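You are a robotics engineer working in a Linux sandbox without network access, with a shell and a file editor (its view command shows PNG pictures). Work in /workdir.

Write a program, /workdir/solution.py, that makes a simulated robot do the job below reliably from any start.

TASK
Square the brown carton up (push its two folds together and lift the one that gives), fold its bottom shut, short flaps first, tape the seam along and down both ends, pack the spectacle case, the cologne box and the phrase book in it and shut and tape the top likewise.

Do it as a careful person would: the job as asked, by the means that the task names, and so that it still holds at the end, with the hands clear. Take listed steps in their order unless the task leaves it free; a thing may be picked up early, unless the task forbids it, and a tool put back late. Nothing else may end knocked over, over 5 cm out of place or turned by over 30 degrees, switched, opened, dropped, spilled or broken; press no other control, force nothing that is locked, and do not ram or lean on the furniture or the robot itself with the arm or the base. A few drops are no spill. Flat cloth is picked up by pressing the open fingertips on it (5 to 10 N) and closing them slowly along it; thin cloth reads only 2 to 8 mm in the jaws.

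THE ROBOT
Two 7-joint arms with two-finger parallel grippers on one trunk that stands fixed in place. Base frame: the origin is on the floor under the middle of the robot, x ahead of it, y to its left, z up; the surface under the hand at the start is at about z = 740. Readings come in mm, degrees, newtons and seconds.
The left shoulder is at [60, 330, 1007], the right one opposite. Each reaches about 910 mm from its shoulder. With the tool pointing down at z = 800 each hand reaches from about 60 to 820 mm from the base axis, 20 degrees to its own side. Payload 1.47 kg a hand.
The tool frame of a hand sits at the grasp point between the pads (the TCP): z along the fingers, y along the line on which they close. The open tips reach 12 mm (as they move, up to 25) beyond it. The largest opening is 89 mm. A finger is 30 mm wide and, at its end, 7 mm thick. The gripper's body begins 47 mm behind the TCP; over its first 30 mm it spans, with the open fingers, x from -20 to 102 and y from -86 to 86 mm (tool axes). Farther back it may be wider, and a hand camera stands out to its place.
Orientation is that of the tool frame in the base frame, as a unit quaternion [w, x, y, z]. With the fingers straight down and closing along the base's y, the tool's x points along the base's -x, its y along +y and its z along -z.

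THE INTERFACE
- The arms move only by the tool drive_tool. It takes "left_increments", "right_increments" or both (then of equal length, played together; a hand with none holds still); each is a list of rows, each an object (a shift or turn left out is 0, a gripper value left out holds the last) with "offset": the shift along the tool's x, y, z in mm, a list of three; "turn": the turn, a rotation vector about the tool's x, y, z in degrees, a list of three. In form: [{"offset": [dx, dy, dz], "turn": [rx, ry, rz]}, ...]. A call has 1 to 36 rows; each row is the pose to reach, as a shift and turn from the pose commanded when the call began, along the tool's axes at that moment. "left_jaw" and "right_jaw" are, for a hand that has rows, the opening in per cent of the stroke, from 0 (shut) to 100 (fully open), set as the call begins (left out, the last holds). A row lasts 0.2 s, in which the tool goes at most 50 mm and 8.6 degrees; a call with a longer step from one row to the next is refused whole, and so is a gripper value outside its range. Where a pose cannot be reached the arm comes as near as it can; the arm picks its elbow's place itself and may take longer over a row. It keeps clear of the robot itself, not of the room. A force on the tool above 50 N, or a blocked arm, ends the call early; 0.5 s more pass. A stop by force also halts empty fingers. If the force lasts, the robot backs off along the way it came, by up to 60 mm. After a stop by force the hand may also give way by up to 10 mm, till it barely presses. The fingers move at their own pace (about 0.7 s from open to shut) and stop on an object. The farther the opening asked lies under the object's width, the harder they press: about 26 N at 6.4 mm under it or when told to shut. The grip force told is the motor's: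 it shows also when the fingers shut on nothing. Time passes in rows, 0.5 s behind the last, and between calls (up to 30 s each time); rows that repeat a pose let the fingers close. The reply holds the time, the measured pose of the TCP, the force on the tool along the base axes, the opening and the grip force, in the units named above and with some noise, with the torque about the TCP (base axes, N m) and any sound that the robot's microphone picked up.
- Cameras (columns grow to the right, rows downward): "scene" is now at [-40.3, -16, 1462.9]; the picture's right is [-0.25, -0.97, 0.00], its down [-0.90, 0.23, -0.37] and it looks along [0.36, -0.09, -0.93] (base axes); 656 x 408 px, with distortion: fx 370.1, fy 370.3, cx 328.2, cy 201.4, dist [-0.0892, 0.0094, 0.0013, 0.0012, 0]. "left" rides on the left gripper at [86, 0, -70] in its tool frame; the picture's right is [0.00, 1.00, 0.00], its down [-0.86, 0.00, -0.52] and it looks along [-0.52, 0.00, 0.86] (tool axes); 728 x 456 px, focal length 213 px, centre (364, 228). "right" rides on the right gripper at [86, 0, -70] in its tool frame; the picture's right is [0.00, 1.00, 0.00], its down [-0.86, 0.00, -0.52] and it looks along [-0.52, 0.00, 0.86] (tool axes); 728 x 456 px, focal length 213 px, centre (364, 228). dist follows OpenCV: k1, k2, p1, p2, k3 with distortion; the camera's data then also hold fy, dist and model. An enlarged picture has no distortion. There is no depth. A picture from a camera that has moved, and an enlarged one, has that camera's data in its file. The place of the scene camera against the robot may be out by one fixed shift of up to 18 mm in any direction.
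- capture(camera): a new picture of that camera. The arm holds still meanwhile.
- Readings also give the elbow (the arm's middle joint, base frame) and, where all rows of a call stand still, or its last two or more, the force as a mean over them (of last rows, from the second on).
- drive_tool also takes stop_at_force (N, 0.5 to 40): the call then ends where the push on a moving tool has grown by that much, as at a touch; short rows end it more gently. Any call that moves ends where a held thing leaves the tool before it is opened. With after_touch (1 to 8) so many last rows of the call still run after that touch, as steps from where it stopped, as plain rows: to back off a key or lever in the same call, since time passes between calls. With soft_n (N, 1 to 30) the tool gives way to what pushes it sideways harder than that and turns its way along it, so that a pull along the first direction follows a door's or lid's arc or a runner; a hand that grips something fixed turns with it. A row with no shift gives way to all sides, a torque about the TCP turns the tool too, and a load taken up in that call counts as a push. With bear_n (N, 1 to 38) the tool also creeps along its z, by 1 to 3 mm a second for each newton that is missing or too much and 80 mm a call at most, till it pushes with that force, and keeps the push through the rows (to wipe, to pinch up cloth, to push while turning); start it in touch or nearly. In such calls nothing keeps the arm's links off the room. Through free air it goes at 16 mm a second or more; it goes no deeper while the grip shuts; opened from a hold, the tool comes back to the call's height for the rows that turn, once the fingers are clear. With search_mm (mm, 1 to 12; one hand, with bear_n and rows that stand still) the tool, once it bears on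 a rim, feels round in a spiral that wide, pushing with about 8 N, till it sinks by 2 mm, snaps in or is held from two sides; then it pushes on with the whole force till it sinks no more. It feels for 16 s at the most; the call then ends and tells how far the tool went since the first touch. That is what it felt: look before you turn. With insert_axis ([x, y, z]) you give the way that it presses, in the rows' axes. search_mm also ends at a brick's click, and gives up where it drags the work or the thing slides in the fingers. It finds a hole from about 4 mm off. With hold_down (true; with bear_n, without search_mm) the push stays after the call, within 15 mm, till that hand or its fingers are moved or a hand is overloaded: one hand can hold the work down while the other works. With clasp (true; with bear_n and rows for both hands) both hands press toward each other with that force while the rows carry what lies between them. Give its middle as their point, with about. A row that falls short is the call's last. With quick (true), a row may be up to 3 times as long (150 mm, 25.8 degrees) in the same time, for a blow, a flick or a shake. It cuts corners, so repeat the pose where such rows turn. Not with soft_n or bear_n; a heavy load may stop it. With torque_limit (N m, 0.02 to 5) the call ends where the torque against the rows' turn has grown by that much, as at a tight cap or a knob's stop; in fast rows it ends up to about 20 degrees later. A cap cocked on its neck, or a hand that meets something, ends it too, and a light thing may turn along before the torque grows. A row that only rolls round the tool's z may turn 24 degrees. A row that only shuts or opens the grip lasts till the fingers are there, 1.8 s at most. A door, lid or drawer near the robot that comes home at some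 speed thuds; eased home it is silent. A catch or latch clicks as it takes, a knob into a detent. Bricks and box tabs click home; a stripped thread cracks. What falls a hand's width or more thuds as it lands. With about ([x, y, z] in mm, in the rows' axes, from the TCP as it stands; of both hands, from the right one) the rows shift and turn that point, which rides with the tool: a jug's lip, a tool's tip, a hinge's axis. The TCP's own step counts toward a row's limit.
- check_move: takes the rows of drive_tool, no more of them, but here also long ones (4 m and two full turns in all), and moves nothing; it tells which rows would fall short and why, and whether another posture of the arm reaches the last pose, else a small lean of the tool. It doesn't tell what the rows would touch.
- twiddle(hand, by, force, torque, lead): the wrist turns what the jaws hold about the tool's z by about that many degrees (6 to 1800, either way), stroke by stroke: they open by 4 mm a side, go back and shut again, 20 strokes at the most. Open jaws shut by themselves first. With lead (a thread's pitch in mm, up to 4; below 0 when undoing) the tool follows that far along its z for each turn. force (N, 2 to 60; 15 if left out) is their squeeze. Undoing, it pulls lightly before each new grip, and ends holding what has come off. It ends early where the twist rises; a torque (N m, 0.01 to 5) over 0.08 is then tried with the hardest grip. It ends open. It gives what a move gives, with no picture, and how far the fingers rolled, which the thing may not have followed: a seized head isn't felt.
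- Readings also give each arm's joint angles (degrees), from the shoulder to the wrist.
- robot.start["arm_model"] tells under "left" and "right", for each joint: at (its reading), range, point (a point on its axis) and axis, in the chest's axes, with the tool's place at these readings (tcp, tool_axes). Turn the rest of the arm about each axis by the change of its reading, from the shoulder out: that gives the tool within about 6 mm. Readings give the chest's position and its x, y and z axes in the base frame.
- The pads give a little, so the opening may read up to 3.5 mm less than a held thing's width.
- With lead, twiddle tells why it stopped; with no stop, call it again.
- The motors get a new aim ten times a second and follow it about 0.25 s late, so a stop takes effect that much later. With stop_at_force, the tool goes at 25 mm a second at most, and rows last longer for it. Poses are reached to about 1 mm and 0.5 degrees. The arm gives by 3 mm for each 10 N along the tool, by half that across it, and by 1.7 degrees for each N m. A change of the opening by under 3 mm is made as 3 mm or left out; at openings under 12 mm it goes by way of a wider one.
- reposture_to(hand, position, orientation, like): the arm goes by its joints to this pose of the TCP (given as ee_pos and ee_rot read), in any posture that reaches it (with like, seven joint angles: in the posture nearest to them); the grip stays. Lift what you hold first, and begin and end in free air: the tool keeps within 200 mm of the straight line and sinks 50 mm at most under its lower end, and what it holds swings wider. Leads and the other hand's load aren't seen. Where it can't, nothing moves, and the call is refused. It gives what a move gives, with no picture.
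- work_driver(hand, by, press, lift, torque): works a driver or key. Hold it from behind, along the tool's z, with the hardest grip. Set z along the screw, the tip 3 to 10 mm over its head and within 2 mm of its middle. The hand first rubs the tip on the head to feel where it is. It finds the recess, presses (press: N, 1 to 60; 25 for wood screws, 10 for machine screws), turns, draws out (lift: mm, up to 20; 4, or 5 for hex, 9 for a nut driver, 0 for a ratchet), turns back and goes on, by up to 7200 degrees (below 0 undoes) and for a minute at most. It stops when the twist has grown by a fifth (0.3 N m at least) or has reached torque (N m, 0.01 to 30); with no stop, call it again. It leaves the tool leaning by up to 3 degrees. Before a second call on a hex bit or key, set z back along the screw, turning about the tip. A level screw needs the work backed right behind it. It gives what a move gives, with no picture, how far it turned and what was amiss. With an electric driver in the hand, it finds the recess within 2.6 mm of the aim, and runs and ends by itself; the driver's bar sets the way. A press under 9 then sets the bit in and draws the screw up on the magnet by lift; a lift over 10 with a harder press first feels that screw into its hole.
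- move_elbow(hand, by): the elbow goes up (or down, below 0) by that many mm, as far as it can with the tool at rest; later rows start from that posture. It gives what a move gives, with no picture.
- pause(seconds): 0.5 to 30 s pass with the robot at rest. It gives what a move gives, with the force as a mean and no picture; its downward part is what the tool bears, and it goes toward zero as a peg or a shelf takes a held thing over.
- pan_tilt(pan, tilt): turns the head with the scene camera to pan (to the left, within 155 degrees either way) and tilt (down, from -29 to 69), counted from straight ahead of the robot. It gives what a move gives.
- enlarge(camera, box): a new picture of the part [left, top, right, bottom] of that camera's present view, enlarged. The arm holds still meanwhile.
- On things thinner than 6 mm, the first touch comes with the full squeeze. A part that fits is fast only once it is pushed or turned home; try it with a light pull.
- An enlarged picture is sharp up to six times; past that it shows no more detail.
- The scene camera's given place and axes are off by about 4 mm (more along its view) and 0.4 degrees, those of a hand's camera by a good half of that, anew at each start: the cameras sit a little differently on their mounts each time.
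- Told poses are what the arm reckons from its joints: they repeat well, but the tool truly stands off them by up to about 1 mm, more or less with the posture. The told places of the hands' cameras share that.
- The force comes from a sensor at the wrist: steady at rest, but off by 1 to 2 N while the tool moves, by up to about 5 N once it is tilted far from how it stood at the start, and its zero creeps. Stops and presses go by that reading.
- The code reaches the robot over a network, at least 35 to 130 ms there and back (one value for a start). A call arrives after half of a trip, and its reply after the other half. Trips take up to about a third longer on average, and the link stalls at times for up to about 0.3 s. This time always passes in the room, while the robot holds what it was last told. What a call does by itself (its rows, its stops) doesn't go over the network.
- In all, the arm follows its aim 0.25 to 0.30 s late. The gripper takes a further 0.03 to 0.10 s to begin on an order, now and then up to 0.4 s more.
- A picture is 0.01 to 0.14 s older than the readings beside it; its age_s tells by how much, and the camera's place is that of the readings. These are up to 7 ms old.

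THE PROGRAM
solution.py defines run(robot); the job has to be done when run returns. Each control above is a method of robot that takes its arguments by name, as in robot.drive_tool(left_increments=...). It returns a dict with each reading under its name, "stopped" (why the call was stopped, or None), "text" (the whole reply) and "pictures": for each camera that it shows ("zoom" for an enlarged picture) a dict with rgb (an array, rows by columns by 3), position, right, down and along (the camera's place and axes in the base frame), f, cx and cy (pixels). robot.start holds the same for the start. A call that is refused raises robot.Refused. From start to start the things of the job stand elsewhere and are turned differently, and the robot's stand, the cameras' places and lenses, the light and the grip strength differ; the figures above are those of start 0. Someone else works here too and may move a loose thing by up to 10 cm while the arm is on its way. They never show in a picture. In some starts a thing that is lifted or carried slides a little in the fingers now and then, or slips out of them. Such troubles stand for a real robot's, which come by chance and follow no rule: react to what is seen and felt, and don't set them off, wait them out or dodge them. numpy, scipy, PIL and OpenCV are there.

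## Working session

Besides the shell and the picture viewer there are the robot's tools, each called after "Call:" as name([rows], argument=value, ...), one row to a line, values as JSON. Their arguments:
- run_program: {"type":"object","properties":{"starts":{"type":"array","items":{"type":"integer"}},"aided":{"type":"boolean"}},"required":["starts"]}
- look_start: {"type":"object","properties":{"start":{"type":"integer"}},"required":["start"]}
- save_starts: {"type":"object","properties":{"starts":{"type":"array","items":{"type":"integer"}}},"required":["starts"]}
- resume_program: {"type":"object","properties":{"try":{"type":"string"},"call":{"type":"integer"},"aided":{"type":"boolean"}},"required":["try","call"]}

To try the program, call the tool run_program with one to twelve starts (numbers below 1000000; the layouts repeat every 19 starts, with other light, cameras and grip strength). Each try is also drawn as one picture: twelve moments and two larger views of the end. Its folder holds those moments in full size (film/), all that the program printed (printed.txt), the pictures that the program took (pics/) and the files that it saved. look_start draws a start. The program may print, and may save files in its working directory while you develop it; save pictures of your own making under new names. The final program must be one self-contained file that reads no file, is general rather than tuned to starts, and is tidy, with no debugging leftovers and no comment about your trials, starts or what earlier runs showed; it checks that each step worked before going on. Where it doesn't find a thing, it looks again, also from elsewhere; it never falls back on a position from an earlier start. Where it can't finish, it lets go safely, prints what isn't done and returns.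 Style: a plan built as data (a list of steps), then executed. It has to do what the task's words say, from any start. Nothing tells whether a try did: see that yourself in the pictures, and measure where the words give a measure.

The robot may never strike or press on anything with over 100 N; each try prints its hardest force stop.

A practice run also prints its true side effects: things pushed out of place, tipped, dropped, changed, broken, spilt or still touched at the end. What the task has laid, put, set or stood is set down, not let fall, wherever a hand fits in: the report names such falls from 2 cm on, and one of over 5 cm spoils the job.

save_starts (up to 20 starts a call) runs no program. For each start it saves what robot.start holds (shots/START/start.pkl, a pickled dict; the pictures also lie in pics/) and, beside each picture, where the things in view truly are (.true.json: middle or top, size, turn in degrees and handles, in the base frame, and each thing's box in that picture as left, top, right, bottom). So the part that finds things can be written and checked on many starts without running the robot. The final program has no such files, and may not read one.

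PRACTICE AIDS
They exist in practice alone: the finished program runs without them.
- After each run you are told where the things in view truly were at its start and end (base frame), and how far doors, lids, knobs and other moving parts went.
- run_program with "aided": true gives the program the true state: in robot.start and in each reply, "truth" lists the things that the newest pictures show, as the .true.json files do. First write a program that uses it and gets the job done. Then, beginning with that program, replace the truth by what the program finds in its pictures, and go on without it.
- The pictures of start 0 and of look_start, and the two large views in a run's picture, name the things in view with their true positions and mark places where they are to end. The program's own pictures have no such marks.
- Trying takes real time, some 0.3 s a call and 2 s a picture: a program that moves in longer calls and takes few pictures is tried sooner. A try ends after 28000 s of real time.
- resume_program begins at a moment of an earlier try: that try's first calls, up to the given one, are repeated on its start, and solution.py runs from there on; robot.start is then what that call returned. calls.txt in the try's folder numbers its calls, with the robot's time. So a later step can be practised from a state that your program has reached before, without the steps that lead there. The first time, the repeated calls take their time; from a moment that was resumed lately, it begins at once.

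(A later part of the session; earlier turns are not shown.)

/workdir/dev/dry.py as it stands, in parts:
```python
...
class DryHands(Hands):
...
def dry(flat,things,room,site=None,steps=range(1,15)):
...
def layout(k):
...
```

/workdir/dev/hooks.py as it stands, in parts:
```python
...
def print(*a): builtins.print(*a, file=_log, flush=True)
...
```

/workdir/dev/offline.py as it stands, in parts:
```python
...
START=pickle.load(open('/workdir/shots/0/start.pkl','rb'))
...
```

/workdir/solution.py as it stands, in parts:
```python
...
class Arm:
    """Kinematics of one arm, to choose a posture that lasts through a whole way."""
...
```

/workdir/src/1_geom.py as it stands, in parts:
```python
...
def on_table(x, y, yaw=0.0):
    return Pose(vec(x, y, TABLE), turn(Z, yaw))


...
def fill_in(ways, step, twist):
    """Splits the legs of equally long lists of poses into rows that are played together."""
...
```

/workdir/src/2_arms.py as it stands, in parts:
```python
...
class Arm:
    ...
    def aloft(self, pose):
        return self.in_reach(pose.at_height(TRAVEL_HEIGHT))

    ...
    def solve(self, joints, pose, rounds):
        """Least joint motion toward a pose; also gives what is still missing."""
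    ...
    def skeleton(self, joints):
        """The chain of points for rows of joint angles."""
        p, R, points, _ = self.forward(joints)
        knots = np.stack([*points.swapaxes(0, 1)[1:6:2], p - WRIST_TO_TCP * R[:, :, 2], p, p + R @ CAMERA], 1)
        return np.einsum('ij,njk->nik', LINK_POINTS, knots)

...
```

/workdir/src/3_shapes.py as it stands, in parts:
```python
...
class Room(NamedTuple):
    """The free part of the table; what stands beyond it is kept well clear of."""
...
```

```bash
cd /workdir; cat > /tmp/t.py <<'EOF'
exec(open('/workdir/dev/dry.py').read())
flat,things,room=layout(0)
class Stop(Exception): pass
def grab(s,ways,room,settled=()): global W; W=ways; raise Stop
DryHands.plan=grab
def ways_for(x,y,step):
    s=on_table(x,y)
    try: dry(s,things,Room(250,x+200,330),s,[step])
    except Stop: pass
    return W
import builtins
for x,y,q in((400,-280,[-28,-42,-9,144,17,36,-33]),):
    W=ways_for(x,y,5); print=builtins.print; a=Arm(START,'right'); w=[a.aloft(W['right'][0])]+W['right']; j=np.array([q],float); j,_=a.solve(j,w[0],20)
    for i,p in enumerate(fill_in([w],60,15)[0]):
        j,m=a.solve(j,p,4); S=a.skeleton(j)[0]; print(i,p.p.astype(int),j[0].astype(int),'%.1f'%m[0],'elbow',S[ELBOW].astype(int),'wrist',S[WRIST].astype(int),int(np.linalg.norm(S[WRIST]-S[0])))
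EOF
python3 /tmp/t.py
```

```text
0 [ 404 -557 1072] [-25 -41 -11 153  19  27 -37] 0.0 elbow [ -85 -270 1259] wrist [ 204 -460 1204] 277
1 [ 404 -557 1015] [-20 -38 -15 160  23  16 -42] 0.0 elbow [ -78 -291 1267] wrist [ 208 -455 1150] 242
2 [ 404 -557  958] [ -8 -33 -25 164  29   3 -50] 0.0 elbow [ -63 -334 1277] wrist [ 216 -449 1099] 217
3 [ 404 -557  901] [ 19 -30 -53 167  32 -12 -60] 0.0 elbow [ -42 -411 1274] wrist [ 224 -444 1049] 205
4 [ 404 -557  858] [ 42 -34 -79 167  26 -25 -61] 0.0 elbow [ -21 -474 1253] wrist [ 226 -444 1007] 201
5 [ 404 -557  814] [  59  -41 -100  166   19  -35  -63] 0.0 elbow [   2 -529 1219] wrist [ 228 -443  965] 207
6 [ 404 -557  771] [  69  -51 -114  164   13  -44  -67] 0.0 elbow [  21 -573 1173] wrist [ 232 -442  925] 221
7 [ 404 -557  814] [  59  -40 -100  166   17  -35  -62] 0.0 elbow [   3 -527 1222] wrist [ 227 -443  964] 206
8 [ 404 -557  858] [ 41 -32 -79 168  21 -24 -57] 0.0 elbow [ -19 -469 1257] wrist [ 222 -446 1003] 199
9 [ 404 -557  901] [ 18 -30 -53 167  26 -12 -55] 0.0 elbow [ -42 -408 1275] wrist [ 220 -447 1045] 202
10 [ 401 -531  948] [-22 -31  -9 162  24  15 -43] 6.1 elbow [ -45 -295 1283] wrist [ 226 -440 1114] 227
11 [ 399 -505  994] [-32 -36   2 153  16  38 -33] 0.0 elbow [ -49 -256 1273] wrist [ 239 -434 1185] 274
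12 [ 397 -479 1041] [-34 -35   6 141  11  57 -28] 0.0 elbow [ -42 -252 1275] wrist [ 262 -424 1254] 333
13 [ 395 -453 1088] [-34 -31   9 127   7  74 -24] 0.0 elbow [ -24 -261 1284] wrist [ 290 -412 1320] 398
14 [ 392 -426 1135] [-33 -24  12 112   5  91 -21] 0.0 elbow [   3 -278 1294] wrist [ 322 -398 1381] 462
15 [ 392 -370 1135] [-31 -27  17 113   7  92 -15] 0.0 elbow [  -9 -269 1289] wrist [ 319 -350 1381] 456
16 [ 392 -314 1135] [-29 -29  22 113  10  93  -9] 0.0 elbow [ -17 -263 1286] wrist [ 317 -302 1381] 456
17 [ 392 -258 1135] [-27 -29  27 112  13  93  -2] 0.0 elbow [ -20 -260 1284] wrist [ 316 -255 1381] 460
18 [ 392 -202 1135] [-26 -28  33 110  15  93   5] 0.0 elbow [ -16 -259 1285] wrist [ 317 -209 1381] 470
19 [ 392 -146 1135] [-25 -25  40 106  16  93  12] 0.0 elbow [  -5 -260 1288] wrist [ 318 -163 1381] 485
20 [ 392  -90 1135] [-26 -20  49 101  15  92  21] 0.0 elbow [  14 -262 1293] wrist [ 322 -118 1381] 504
21 [ 396  -88 1125] [-29   0  60  89   8 103  31] 0.0 elbow [ 103 -302 1300] wrist [ 397 -128 1380] 542
22 [ 399  -87 1115] [-22  21  65  78   0 114  44] 0.0 elbow [ 198 -336 1270] wrist [ 476 -140 1356] 575
23 [ 403  -85 1105] [-13  36  61  66   2 125  52] 0.0 elbow [ 259 -332 1227] wrist [ 544 -145 1313] 602
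24 [ 403  -85 1105] [-13  36  61  66   2 125  52] 0.0 elbow [ 259 -332 1227] wrist [ 544 -145 1313] 602
25 [ 403  -85 1105] [-13  36  61  66   2 125  52] 0.0 elbow [ 259 -332 1227] wrist [ 544 -145 1313] 602
26 [ 403 -113 1059] [-22  33  62  79   1 118  45] 0.0 elbow [ 245 -355 1238] wrist [ 539 -167 1272] 571
27 [ 403 -125 1117] [-20  33  62  68   2 128  48] 0.0 elbow [ 246 -349 1238] wrist [ 541 -181 1328] 597
28 [ 403 -167 1117] [-27  30  63  72   1 129  42] 0.0 elbow [ 229 -365 1248] wrist [ 537 -218 1331] 588
29 [ 403 -167 1117] [-27  30  63  72   1 129  42] 0.0 elbow [ 229 -365 1248] wrist [ 537 -218 1331] 588
30 [ 403 -167 1117] [-27  30  63  72   1 129  42] 0.0 elbow [ 229 -365 1248] wrist [ 537 -218 1331] 588
31 [ 403 -224 1113] [-44  25  67  80   4 126  26] 0.0 elbow [ 197 -396 1262] wrist [ 529 -299 1325] 568
32 [ 403 -281 1108] [-56  25  69  84   6 126  12] 0.0 elbow [ 179 -422 1263] wrist [ 525 -381 1313] 559
33 [ 403 -338 1104] [-63  29  68  82   6 129   1] 0.0 elbow [ 175 -454 1251] wrist [ 523 -464 1294] 562
34 [ 403 -393 1090] [-66  36  67  79   3 132  -5] 0.0 elbow [ 178 -485 1231] wrist [ 524 -535 1268] 571
35 [ 403 -447 1075] [-67  43  65  72   0 137 -11] 0.0 elbow [ 187 -514 1202] wrist [ 524 -605 1239] 588
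36 [ 403 -501 1061] [-65  53  62  60  -3 144 -16] 0.0 elbow [ 206 -536 1163] wrist [ 526 -674 1208] 613
37 [ 403 -501 1061] [-65  53  62  60  -3 144 -16] 0.0 elbow [ 206 -536 1163] wrist [ 526 -674 1208] 613
38 [ 403 -501 1061] [-65  53  62  60  -3 144 -16] 0.0 elbow [ 206 -536 1163] wrist [ 526 -674 1208] 613
39 [ 403 -542 1061] [-59  59  61  44  -9 153 -19] 0.0 elbow [ 233 -534 1135] wrist [ 526 -712 1211] 637
40 [ 403 -542 1003] [-64  60  61  56 -13 144 -22] 0.0 elbow [ 215 -551 1131] wrist [ 528 -709 1156] 620
41 [ 403 -533 1027] [-65  53  62  60 -14 142 -19] 0.0 elbow [ 206 -537 1161] wrist [ 526 -676 1203] 613
42 [ 403 -524 1051] [-64  47  62  63 -16 141 -15] 0.0 elbow [ 201 -520 1187] wrist [ 525 -640 1246] 609
43 [ 403 -524 1087] [-60  47  62  54 -15 147 -14] 0.0 elbow [ 214 -510 1186] wrist [ 525 -642 1282] 624
44 [ 400 -499 1099] [-75  33  69  73 -12 131 -14] 0.0 elbow [ 152 -487 1242] wrist [ 476 -591 1328] 587
45 [ 397 -475 1111] [-97  14  82  88  -4 115 -21] 0.0 elbow [ 100 -414 1289] wrist [ 425 -526 1363] 546
46 [ 395 -451 1123] [-129   24  123  100  -12  105   -6] 16.5 elbow [  32 -432 1285] wrist [ 367 -483 1379] 506
47 [ 392 -426 1135] [-137   34  141  111  -21   96    6] 0.0 elbow [ -15 -444 1271] wrist [ 317 -435 1381] 466
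48 [ 392 -426 1135] [-137   34  141  111  -21   96    6] 0.0 elbow [ -15 -444 1271] wrist [ 317 -435 1381] 466
49 [ 395 -453 1088] [-142   44  141  126  -28   82    9] 0.0 elbow [ -60 -462 1244] wrist [ 282 -456 1320] 404
50 [ 397 -479 1041] [-148   52  138  139  -36   67   11] 0.0 elbow [ -99 -467 1217] wrist [ 250 -475 1253] 344
51 [ 399 -505  994] [-155   56  131  150  -48   51   14] 0.0 elbow [-127 -460 1197] wrist [ 221 -493 1181] 289
52 [ 401 -531  948] [-160   53  118  158  -63   30   18] 0.0 elbow [-133 -446 1201] wrist [ 198 -513 1105] 250
53 [ 404 -557  901] [-155   35   98  154 -105    1   52] 2.6 elbow [ -69 -445 1248] wrist [ 188 -565 1043] 271
54 [ 404 -557  858] [-144   48   85  153 -123   12   61] 0.0 elbow [ -91 -500 1198] wrist [ 193 -573 1006] 277
55 [ 404 -557  814] [-138   57   76  151 -135   19   64] 0.0 elbow [ -98 -535 1153] wrist [ 195 -575  966] 283
56 [ 404 -557  771] [-134   65   68  149 -144   23   65] 0.0 elbow [ -99 -558 1111] wrist [ 196 -576  923] 294
```

```bash
cd /workdir && ls -la src dev && wc -l src/*.py
```

```text
dev:
total 164
drwxr-xr-x 2 agent agent 4096 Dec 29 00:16 .
drwxr-xr-x 8 agent agent 4096 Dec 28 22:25 ..
-rw-r--r-- 1 agent agent 2867 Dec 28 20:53 aik.py
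-rw-r--r-- 1 agent agent 2657 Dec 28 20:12 base.py
-rwxr-xr-x 1 agent agent 1048 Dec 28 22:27 build
-rw-r--r-- 1 agent agent 8173 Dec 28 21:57 devbase.py
-rw-r--r-- 1 agent agent 4051 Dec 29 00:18 dry.py
-rw-r--r-- 1 agent agent 1658 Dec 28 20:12 e1.py
-rw-r--r-- 1 agent agent  907 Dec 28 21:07 e10.py
-rw-r--r-- 1 agent agent 1213 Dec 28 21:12 e11.py
-rw-r--r-- 1 agent agent  763 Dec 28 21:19 e12.py
-rw-r--r-- 1 agent agent 1997 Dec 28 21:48 e13.py
-rw-r--r-- 1 agent agent 1928 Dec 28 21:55 e14.py
-rw-r--r-- 1 agent agent 1184 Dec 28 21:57 e15.py
-rw-r--r-- 1 agent agent 1127 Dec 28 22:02 e16.py
-rw-r--r-- 1 agent agent  413 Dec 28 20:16 e2.py
-rw-r--r-- 1 agent agent 1471 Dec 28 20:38 e3.py
-rw-r--r-- 1 agent agent 1595 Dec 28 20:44 e4.py
-rw-r--r-- 1 agent agent 1315 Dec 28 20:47 e5.py
-rw-r--r-- 1 agent agent 1671 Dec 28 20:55 e6.py
-rw-r--r-- 1 agent agent 1224 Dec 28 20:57 e7.py
-rw-r--r-- 1 agent agent 1122 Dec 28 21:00 e8.py
-rw-r--r-- 1 agent agent 1379 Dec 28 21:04 e9.py
-rw-r--r-- 1 agent agent  482 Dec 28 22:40 ed.py
-rw-r--r-- 1 agent agent  726 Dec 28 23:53 ends.py
-rw-r--r-- 1 agent agent  975 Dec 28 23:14 endview.py
-rw-r--r-- 1 agent agent  508 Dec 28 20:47 gunlib.py
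-rw-r--r-- 1 agent agent 5489 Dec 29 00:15 hooks.py
-rw-r--r-- 1 agent agent 2368 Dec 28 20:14 kin.py
-rw-r--r-- 1 agent agent  862 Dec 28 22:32 layouts.py
-rwxr-xr-x 1 agent agent 1088 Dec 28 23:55 m
-rw-r--r-- 1 agent agent 2495 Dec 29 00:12 offline.py
-rw-r--r-- 1 agent agent 2396 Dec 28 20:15 pic.py
-rwxr-xr-x 1 agent agent  308 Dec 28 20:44 r
-rw-r--r-- 1 agent agent 1471 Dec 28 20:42 sq_exp.py
-rw-r--r-- 1 agent agent 1418 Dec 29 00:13 survey_test.py
-rw-r--r-- 1 agent agent 1570 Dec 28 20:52 topview.py
-rw-r--r-- 1 agent agent 3674 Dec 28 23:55 truth_eyes.py
-rw-r--r-- 1 agent agent  327 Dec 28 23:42 x_ends.py

src:
total 76
drwxr-xr-x 2 agent agent  4096 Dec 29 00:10 .
drwxr-xr-x 8 agent agent  4096 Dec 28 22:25 ..
-rw-r--r-- 1 agent agent  3557 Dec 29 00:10 1_geom.py
-rw-r--r-- 1 agent agent 13929 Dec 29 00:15 2_arms.py
-rw-r--r-- 1 agent agent  4552 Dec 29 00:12 3_shapes.py
-rw-r--r-- 1 agent agent  8923 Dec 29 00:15 4_eyes.py
-rw-r--r-- 1 agent agent  4410 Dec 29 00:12 5_poses.py
-rw-r--r-- 1 agent agent 20323 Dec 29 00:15 6_job.py
  125 src/1_geom.py
  266 src/2_arms.py
  101 src/3_shapes.py
  176 src/4_eyes.py
  105 src/5_poses.py
  392 src/6_job.py
 1165 total
```

```bash
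cd /workdir && cat src/1_geom.py src/2_arms.py
```

```text
"""Squares up a flat carton, shuts and tapes its bottom, packs it, shuts and tapes its top.

Lengths are in mm, angles in degrees, forces in N. A thing's frame has its origin on the
table and z up; the carton's y runs along its seam to the robot's left.
"""
import math
import re
from itertools import product
from typing import Callable, NamedTuple

import cv2
import numpy as np
from scipy.optimize import minimize
from scipy.spatial.transform import Rotation

X, Y, Z = np.eye(3)
SIDE = {'left': 1, 'right': -1}
OTHER = {'left': 'right', 'right': 'left'}
TABLE = 740.0


class Trouble(Exception):
    """A step did not work out."""


def require(condition, complaint):
    if not condition:
        raise Trouble(complaint)


# ------------------------------------------------------------------ geometry

def vec(*values):
    return np.array(values, float)


def unit(v):
    return v / np.linalg.norm(v)


def cos_sin(angle):
    return math.cos(math.radians(angle)), math.sin(math.radians(angle))


def turn(axis, angle):
    return Rotation.from_rotvec(axis * angle, degrees=True).as_matrix()


def turn_between(a, b):
    """Rotation vector from orientation a to b, in a's axes."""
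    return Rotation.from_matrix(a.T @ b).as_rotvec(degrees=True)


def axes(z, x):
    """Orientation with this z axis and its x axis as near to x as it can be."""
    z = unit(z)
    x = unit(x - z * (x @ z))
    return np.column_stack([x, np.cross(z, x), z])


def sweep(first, last, step):
    return np.linspace(first, last, max(2, math.ceil(abs(last - first) / step) + 1))


class Pose(NamedTuple):
    p: np.ndarray
    R: np.ndarray

    def __matmul__(self, other):
        return Pose(self.p + self.R @ other.p, self.R @ other.R)

    def inverse(self):
        return Pose(-self.R.T @ self.p, self.R.T)

    def place(self, points):
        return self.p + points @ self.R.T

    def moved(self, offset):
        return Pose(self.p + offset, self.R)

    def at_height(self, z):
        return Pose(vec(self.p[0], self.p[1], z), self.R)

    def toward(self, other, part):
        rotation = Rotation.from_rotvec(part * turn_between(self.R, other.R), degrees=True)
        return Pose(self.p + part * (other.p - self.p), self.R @ rotation.as_matrix())

    def gap(self, other):
        """Distance and angle to another pose."""
        return np.linalg.norm(other.p - self.p), np.linalg.norm(turn_between(self.R, other.R))

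    @property
    def yaw(self):
        return math.degrees(math.atan2(self.R[1, 0], self.R[0, 0]))


def on_table(x, y, yaw=0.0):
    return Pose(vec(x, y, TABLE), turn(Z, yaw))


def block(x, y, z):
    """The corners of a box with these ranges."""
    return np.array(list(product(x, y, z)), float)


def in_turn(*moves):
    """Equally long ways from moves made one after another; a hand with no part in a move waits."""
    ways = {hand: [] for hand in moves[0]}
    for move in moves:
        count = len(next(iter(move.values())))
        for hand, way in ways.items():
            way += move.get(hand) or [way[-1]] * count
    return ways


def fill_in(ways, step, twist):
    """Splits the legs of equally long lists of poses into rows that are played together."""
    rows = [[] for _ in ways]
    for i in range(1, len(ways[0])):
        gaps = [way[i - 1].gap(way[i]) for way in ways]
        count = max(1, math.ceil(max(max(d / step, a / twist) for d, a in gaps) - 1e-6))
        for row, way in zip(rows, ways):
            row += [way[i - 1].toward(way[i], (k + 1) / count) for k in range(count)]
    return rows


# ------------------------------------------------------------------ the arms

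STROKE = 88.7
FINGER_HALF_WIDTH, FINGER_THICKNESS = 15.0, 7.0
WRIST_TO_TCP, EASY_REACH = 247.0, 625.0
TRAVEL_HEIGHT = TABLE + 390
MAST = np.linspace(vec(-90, 0, TABLE), vec(-60, 0, TABLE + 720), 12)
CAMERA = vec(90, 0, -80)
# An arm is reckoned as a chain of points from the shoulder over the TCP to the camera.
ELBOW, WRIST, GRIPPER, TCP = 4, 10, 12, 15
LINK_POINTS = np.array([np.interp(np.arange(17), [0, ELBOW, WRIST, 11, TCP, 16], knot) for knot in np.eye(6)]).T


def tip_reach(opening):
    """How far the fingertips stand out beyond the TCP."""
    return float(np.interp(opening, [0, 20, 44.5, 55, 64, STROKE], [24.5, 25.2, 23.7, 22.3, 20.6, 12.3]))


def fingertips(point, R, opening, x=0.0, y=0.0):
    """Tool pose that has the spot (x, y) of the fingertips' plane at a point."""
    return Pose(point - R @ vec(x, y, tip_reach(opening)), R)


def fault(margin, comfortable):
    """Nothing for a comfortable margin, one for no margin, and steeply more beyond."""
    return np.maximum(1 - margin / comfortable, 0) ** 4


class Postures(NamedTuple):
    """Postures in which an arm can begin a way."""
    faults: np.ndarray
    joints: np.ndarray
    links: np.ndarray    # by posture, moment and point of the chain


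class Arm:
    """Kinematics of one arm, to choose a posture that lasts through a whole way."""

    def __init__(self, start, hand):
        model, chest = start['arm_model'][hand], np.array(start['chest axes'])
        self.side = SIDE[hand]
        self.at, self.limits = np.array(model['at']), np.array(model['range'])
        self.points = start['chest position'] + np.array(model['point']) @ chest
        self.axes = np.array([unit(a) for a in np.array(model['axis']) @ chest])
        self.tool = Pose(start['chest position'] + np.array(model['tcp']) @ chest,
                         (np.array(model['tool_axes']) @ chest).T)
        self.seeds = np.random.default_rng(0).uniform(
            [-120, -50, -120, 70, -90, -20, -160], [120, 50, 120, 160, 90, 110, 160], (120, 7))

    def in_reach(self, pose):
        """The pose, drawn toward the shoulder as far as the arm's length asks."""
        out = pose.place(-WRIST_TO_TCP * Z) - self.points[1]
        reach = EASY_REACH + 50 * np.linalg.norm(np.cross(unit(out), pose.R[:, 2])) ** 2
        excess = np.linalg.norm(out[:2]) - math.sqrt(reach ** 2 - out[2] ** 2)
        return pose.moved(-max(excess, 0) * unit(out * (X + Y)))

    def aloft(self, pose):
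        return self.in_reach(pose.at_height(TRAVEL_HEIGHT))

    def forward(self, joints):
        """TCP, tool axes, joint points and joint axes for rows of joint angles."""
        R, t = np.tile(np.eye(3), (len(joints), 1, 1)), np.zeros((len(joints), 3))
        points, directions = [], []
        for point, axis, angle in zip(self.points, self.axes, np.radians(joints - self.at).T):
            points.append(R @ point + t)
            directions.append(R @ axis)
            R = R @ Rotation.from_rotvec(angle[:, None] * axis).as_matrix()
            t = points[-1] - R @ point
        return R @ self.tool.p + t, R @ self.tool.R, np.stack(points, 1), np.stack(directions, 1)

    def solve(self, joints, pose, rounds):
        """Least joint motion toward a pose; also gives what is still missing."""
        for _ in range(rounds):
            p, R, points, directions = self.forward(joints)
            error = np.hstack([pose.p - p, 300 * Rotation.from_matrix(pose.R @ R.swapaxes(1, 2)).as_rotvec()])
            jacobian = np.concatenate([np.cross(directions, p[:, None] - points), 300 * directions], 2)
            gram = jacobian.swapaxes(1, 2) @ jacobian + 100 * np.eye(6)
            change = np.degrees(jacobian @ np.linalg.solve(gram, error[..., None]))[..., 0]
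            change *= np.minimum(1, 20 / (np.abs(change).max(1, keepdims=True) + 1e-9))
            joints = np.clip(joints + change, *self.limits.T)
        return joints, np.linalg.norm(error, axis=1)

    def skeleton(self, joints):
        """The chain of points for rows of joint angles."""
        p, R, points, _ = self.forward(joints)
        knots = np.stack([*points.swapaxes(0, 1)[1:6:2], p - WRIST_TO_TCP * R[:, :, 2], p, p + R @ CAMERA], 1)
        return np.einsum('ij,njk->nik', LINK_POINTS, knots)

    @staticmethod
    def crowding(links, room):
        """How badly the links come near the furniture, the arm's own column and the mast."""
        arm = links[:, :, ELBOW:GRIPPER + 2]
        beside_column = links[:, :, WRIST] - links[:, :, 0]
        beside_column[..., 2] = np.maximum(beside_column[..., 2], 0)
        return (fault((arm[..., 2] - 50 - room.height(arm)).min((1, 2)), 60)
                + fault(np.linalg.norm(beside_column, axis=2).min(1) - 140, 60)
                + fault(np.linalg.norm(arm[..., None, :] - MAST, axis=4).min((1, 2, 3)) - 95, 60))

    def postures(self, rows, present, room, settled):
        """Plays the rows from many postures, or from the present one alone, and keeps the best."""
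        first = present[None]
        if not settled:
            first, missing = self.solve(np.vstack([first, self.seeds]), rows[0], 40)
            first = first[missing <= max(2, missing.min())]
        joints, links, to_limit, short = first, [], [], []
        for pose in rows:
            joints, missing = self.solve(joints, pose, 4)
            links.append(self.skeleton(joints))
            to_limit.append(np.minimum(joints - self.limits[:, 0], self.limits[:, 1] - joints).min(1))
            short.append(missing)
        links = np.stack(links, 1)
        swing = np.stack([self.skeleton(present + part * (first - present)) for part in np.linspace(0.1, 0.9, 9)], 1)
        hand = swing[:, :, WRIST:]
        faults = (fault(np.min(to_limit, 0) - 4, 30) + np.max(short, 0) / 2 + self.crowding(links, room)
                  + fault((hand[..., 2] - np.maximum(room.height(hand), TABLE + 240)).min((1, 2)) - 30, 70)
                  + self.crowding(swing, room) / 4 + np.abs(first - present).sum(1) / 4000)
        best = np.argsort(faults)[:30]
        return Postures(faults[best], first[best], links[best].astype(np.float32))


class Hands:
    """Moves both hands through poses given in the base frame."""

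    def __init__(self, robot):
        self.robot, self.reply = robot, robot.start
        self.arms = {hand: Arm(robot.start, hand) for hand in SIDE}
        self.aim = {hand: self.pose(hand) for hand in SIDE}
        self.zero = {hand: np.zeros(3) for hand in SIDE}
        self.holding, self.heard = {}, []

    def call(self, name, **arguments):
        try:
            reply = getattr(self.robot, name)(**arguments)
        except self.robot.Refused as refusal:
            raise Trouble(f'{name} was refused: {refusal}') from refusal
        if 'left_ee_pos' in reply:
            self.reply = reply
        for sounds in re.findall(r'heard:(.*)', reply['text']):
            self.heard += re.findall(r'[a-z]+', sounds)
        return reply

    def pose(self, hand):
        w, x, y, z = self.reply[hand + '_ee_rot']
        return Pose(np.array(self.reply[hand + '_ee_pos']), Rotation.from_quat([x, y, z, w]).as_matrix())

    def joints(self, hand):
        return np.array(self.reply[hand + '_joint angles'])

    def opening(self, hand):
        return self.reply[hand + '_width']

    def force(self, hand):
        return np.array(self.reply[hand + '_contact_force']) - self.zero[hand]

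    def wait(self, seconds):
        self.call('pause', seconds=seconds)

    def tare(self, *hands):
        self.wait(0.5)
        for hand in hands:
            self.zero[hand] = self.zero[hand] + self.force(hand)

    def play(self, rows, openings=None, **options):
        """Plays equally long lists of poses; tells whether a touch ended them."""
        count = len(next(iter(rows.values())))
        jaws = {hand + '_jaw': min(100.0, 100 * width / STROKE) for hand, width in (openings or {}).items()}
        for first in range(0, count, 36):
            increments = {hand + '_increments': [{'offset': (self.aim[hand].inverse() @ pose).p.tolist(),
                                                  'turn': turn_between(self.aim[hand].R, pose.R).tolist()}
                                                 for pose in poses[first:first + 36]]
                          for hand, poses in rows.items()}
            reply = self.call('drive_tool', **increments, **(jaws if first == 0 else {}), **options)
            stop = reply['stopped']
            if not stop and 'out of reach' not in reply['text']:
                self.aim.update({hand: poses[:first + 36][-1] for hand, poses in rows.items()})
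                continue
            wanted = {hand: rows.get(hand, [self.aim[hand]] * count) for hand in SIDE}
            self.aim = {hand: self.pose(hand) for hand in SIDE}
            if stop and 'changed' in stop:
                return True
            # Open fingers that come off the flaps are reported like a lost load.
            where = re.search(r'stopped in row (\d+) \((\w+) hand\): the held thing left', reply['text'])
            require(where and where[2] not in self.holding, stop or 'a pose is out of reach')
            row = min(first + int(where[1]), count) - 1
            return self.move({hand: poses[row:] for hand, poses in wanted.items()}, 45, 8, **options)
        return False

    def move(self, ways, step=35, twist=7, openings=None, **options):
        """Takes each hand through its pose or list of poses."""
        ways = {hand: [self.aim[hand]] + ([way] if isinstance(way, Pose) else list(way))
                for hand, way in ways.items()}
        return self.play(dict(zip(ways, fill_in(list(ways.values()), step, twist))), openings, **options)

    def shift(self, offsets, step=35, **options):
        return self.move({hand: self.aim[hand].moved(offset) for hand, offset in offsets.items()}, step, **options)

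    def set_jaws(self, openings):
        self.play({hand: [self.aim[hand]] for hand in openings}, openings)

    def press(self, directions, newtons, stiffness, reach=25):
        """Feeds each hand along its direction till it pushes with that force."""
        fed = dict.fromkeys(directions, 0.0)
        for _ in range(14):
            lack = {hand: newtons + self.force(hand) @ way for hand, way in directions.items()}
            if max(map(abs, lack.values())) < 0.7 + 0.1 * newtons:
                return
            feed = {hand: float(np.clip(lack[hand] / stiffness, -6, 6)) for hand in directions}
            fed = {hand: fed[hand] + feed[hand] for hand in directions}
            require(max(fed.values()) < reach, 'nothing pushes back where the carton should be')
            self.play({hand: [self.aim[hand].moved(feed[hand] * way * part) for part in (0.5, 1, 1, 1)]
                       for hand, way in directions.items()})
        raise Trouble('the push does not settle')

    def rise(self, *hands):
        low = [hand for hand in hands if self.aim[hand].p[2] < TRAVEL_HEIGHT - 1]
        if low:
            self.move({hand: self.arms[hand].aloft(self.aim[hand]) for hand in low}, 45)

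    def fault_of(self, hand, way, room):
        """How badly a way suits an arm that has the room to itself."""
        arm = self.arms[hand]
        way = [arm.aloft(way[0])] + way
        return arm.postures(way[:1] + fill_in([way], 60, 15)[0], self.joints(hand), room, False).faults[0]

    def plan(self, ways, room, settled=()):
        """Fault and joint angles of the postures that best suit ways gone side by side."""
        ways = {hand: [self.arms[hand].aloft(way[0])] + way for hand, way in ways.items()}
        rows = dict(zip(ways, fill_in(list(ways.values()), 60, 15)))
        left, right = (arm.postures(ways[hand][:1] + rows[hand] if hand in ways else [self.aim[hand]],
                                    self.joints(hand), room, hand in settled or hand not in ways)
                       for hand, arm in self.arms.items())
        faults = left.faults[:, None] + right.faults
        for i, links in enumerate(left.links):
            gaps = np.linalg.norm(links[:, 2:, None] - right.links[:, :, None, 2:], axis=4)
            gaps[:, :, GRIPPER - 1:, GRIPPER - 1:] = np.inf
            faults[i] += fault(gaps.min((1, 2, 3)) - 95, 70)
        i, j = np.unravel_index(faults.argmin(), faults.shape)
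        return faults[i, j], {'left': left.joints[i], 'right': right.joints[j]}

    def begin(self, ways, room):
        """Brings hands high over the first poses of their ways, in postures that last all along."""
        self.rise(*ways)
        settled = []
        for hand, way in ways.items():
            joints = self.plan(ways, room, settled)[1][hand]
            entry = self.arms[hand].aloft(way[0])
            x, y, z, w = Rotation.from_matrix(entry.R).as_quat().tolist()
            reply = self.call('reposture_to', hand=hand, position=entry.p.tolist(), orientation=[w, x, y, z],
                              like=joints.tolist())
            self.aim[hand] = self.pose(hand) if reply['stopped'] else entry
            require(not reply['stopped'], reply['stopped'])
            settled.append(hand)

    def outlines(self):
        """Convex bodies that enclose both arms."""
        bodies = []
        for hand, arm in self.arms.items():
            half = self.opening(hand) / 2
            parts = [block((-45, 31), (-56, 56), (-68, -46)), block((65, 110), (-20, 20), (-105, -60))]
            parts += [part * vec(1, side, 1) for side in (1, -1) for part in (
                block((-17, 17), (half - 2, half + 14), (-22, tip_reach(2 * half) + 2)),
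                block((-16, 16), (half, half + 45), (-55, -30)))]
            bodies += [self.pose(hand).place(part) for part in parts]
            bodies += [point + 52 * block(*[(-1, 1)] * 3) for point in arm.skeleton(self.joints(hand)[None])[0, :TCP - 1]]
        return bodies
```

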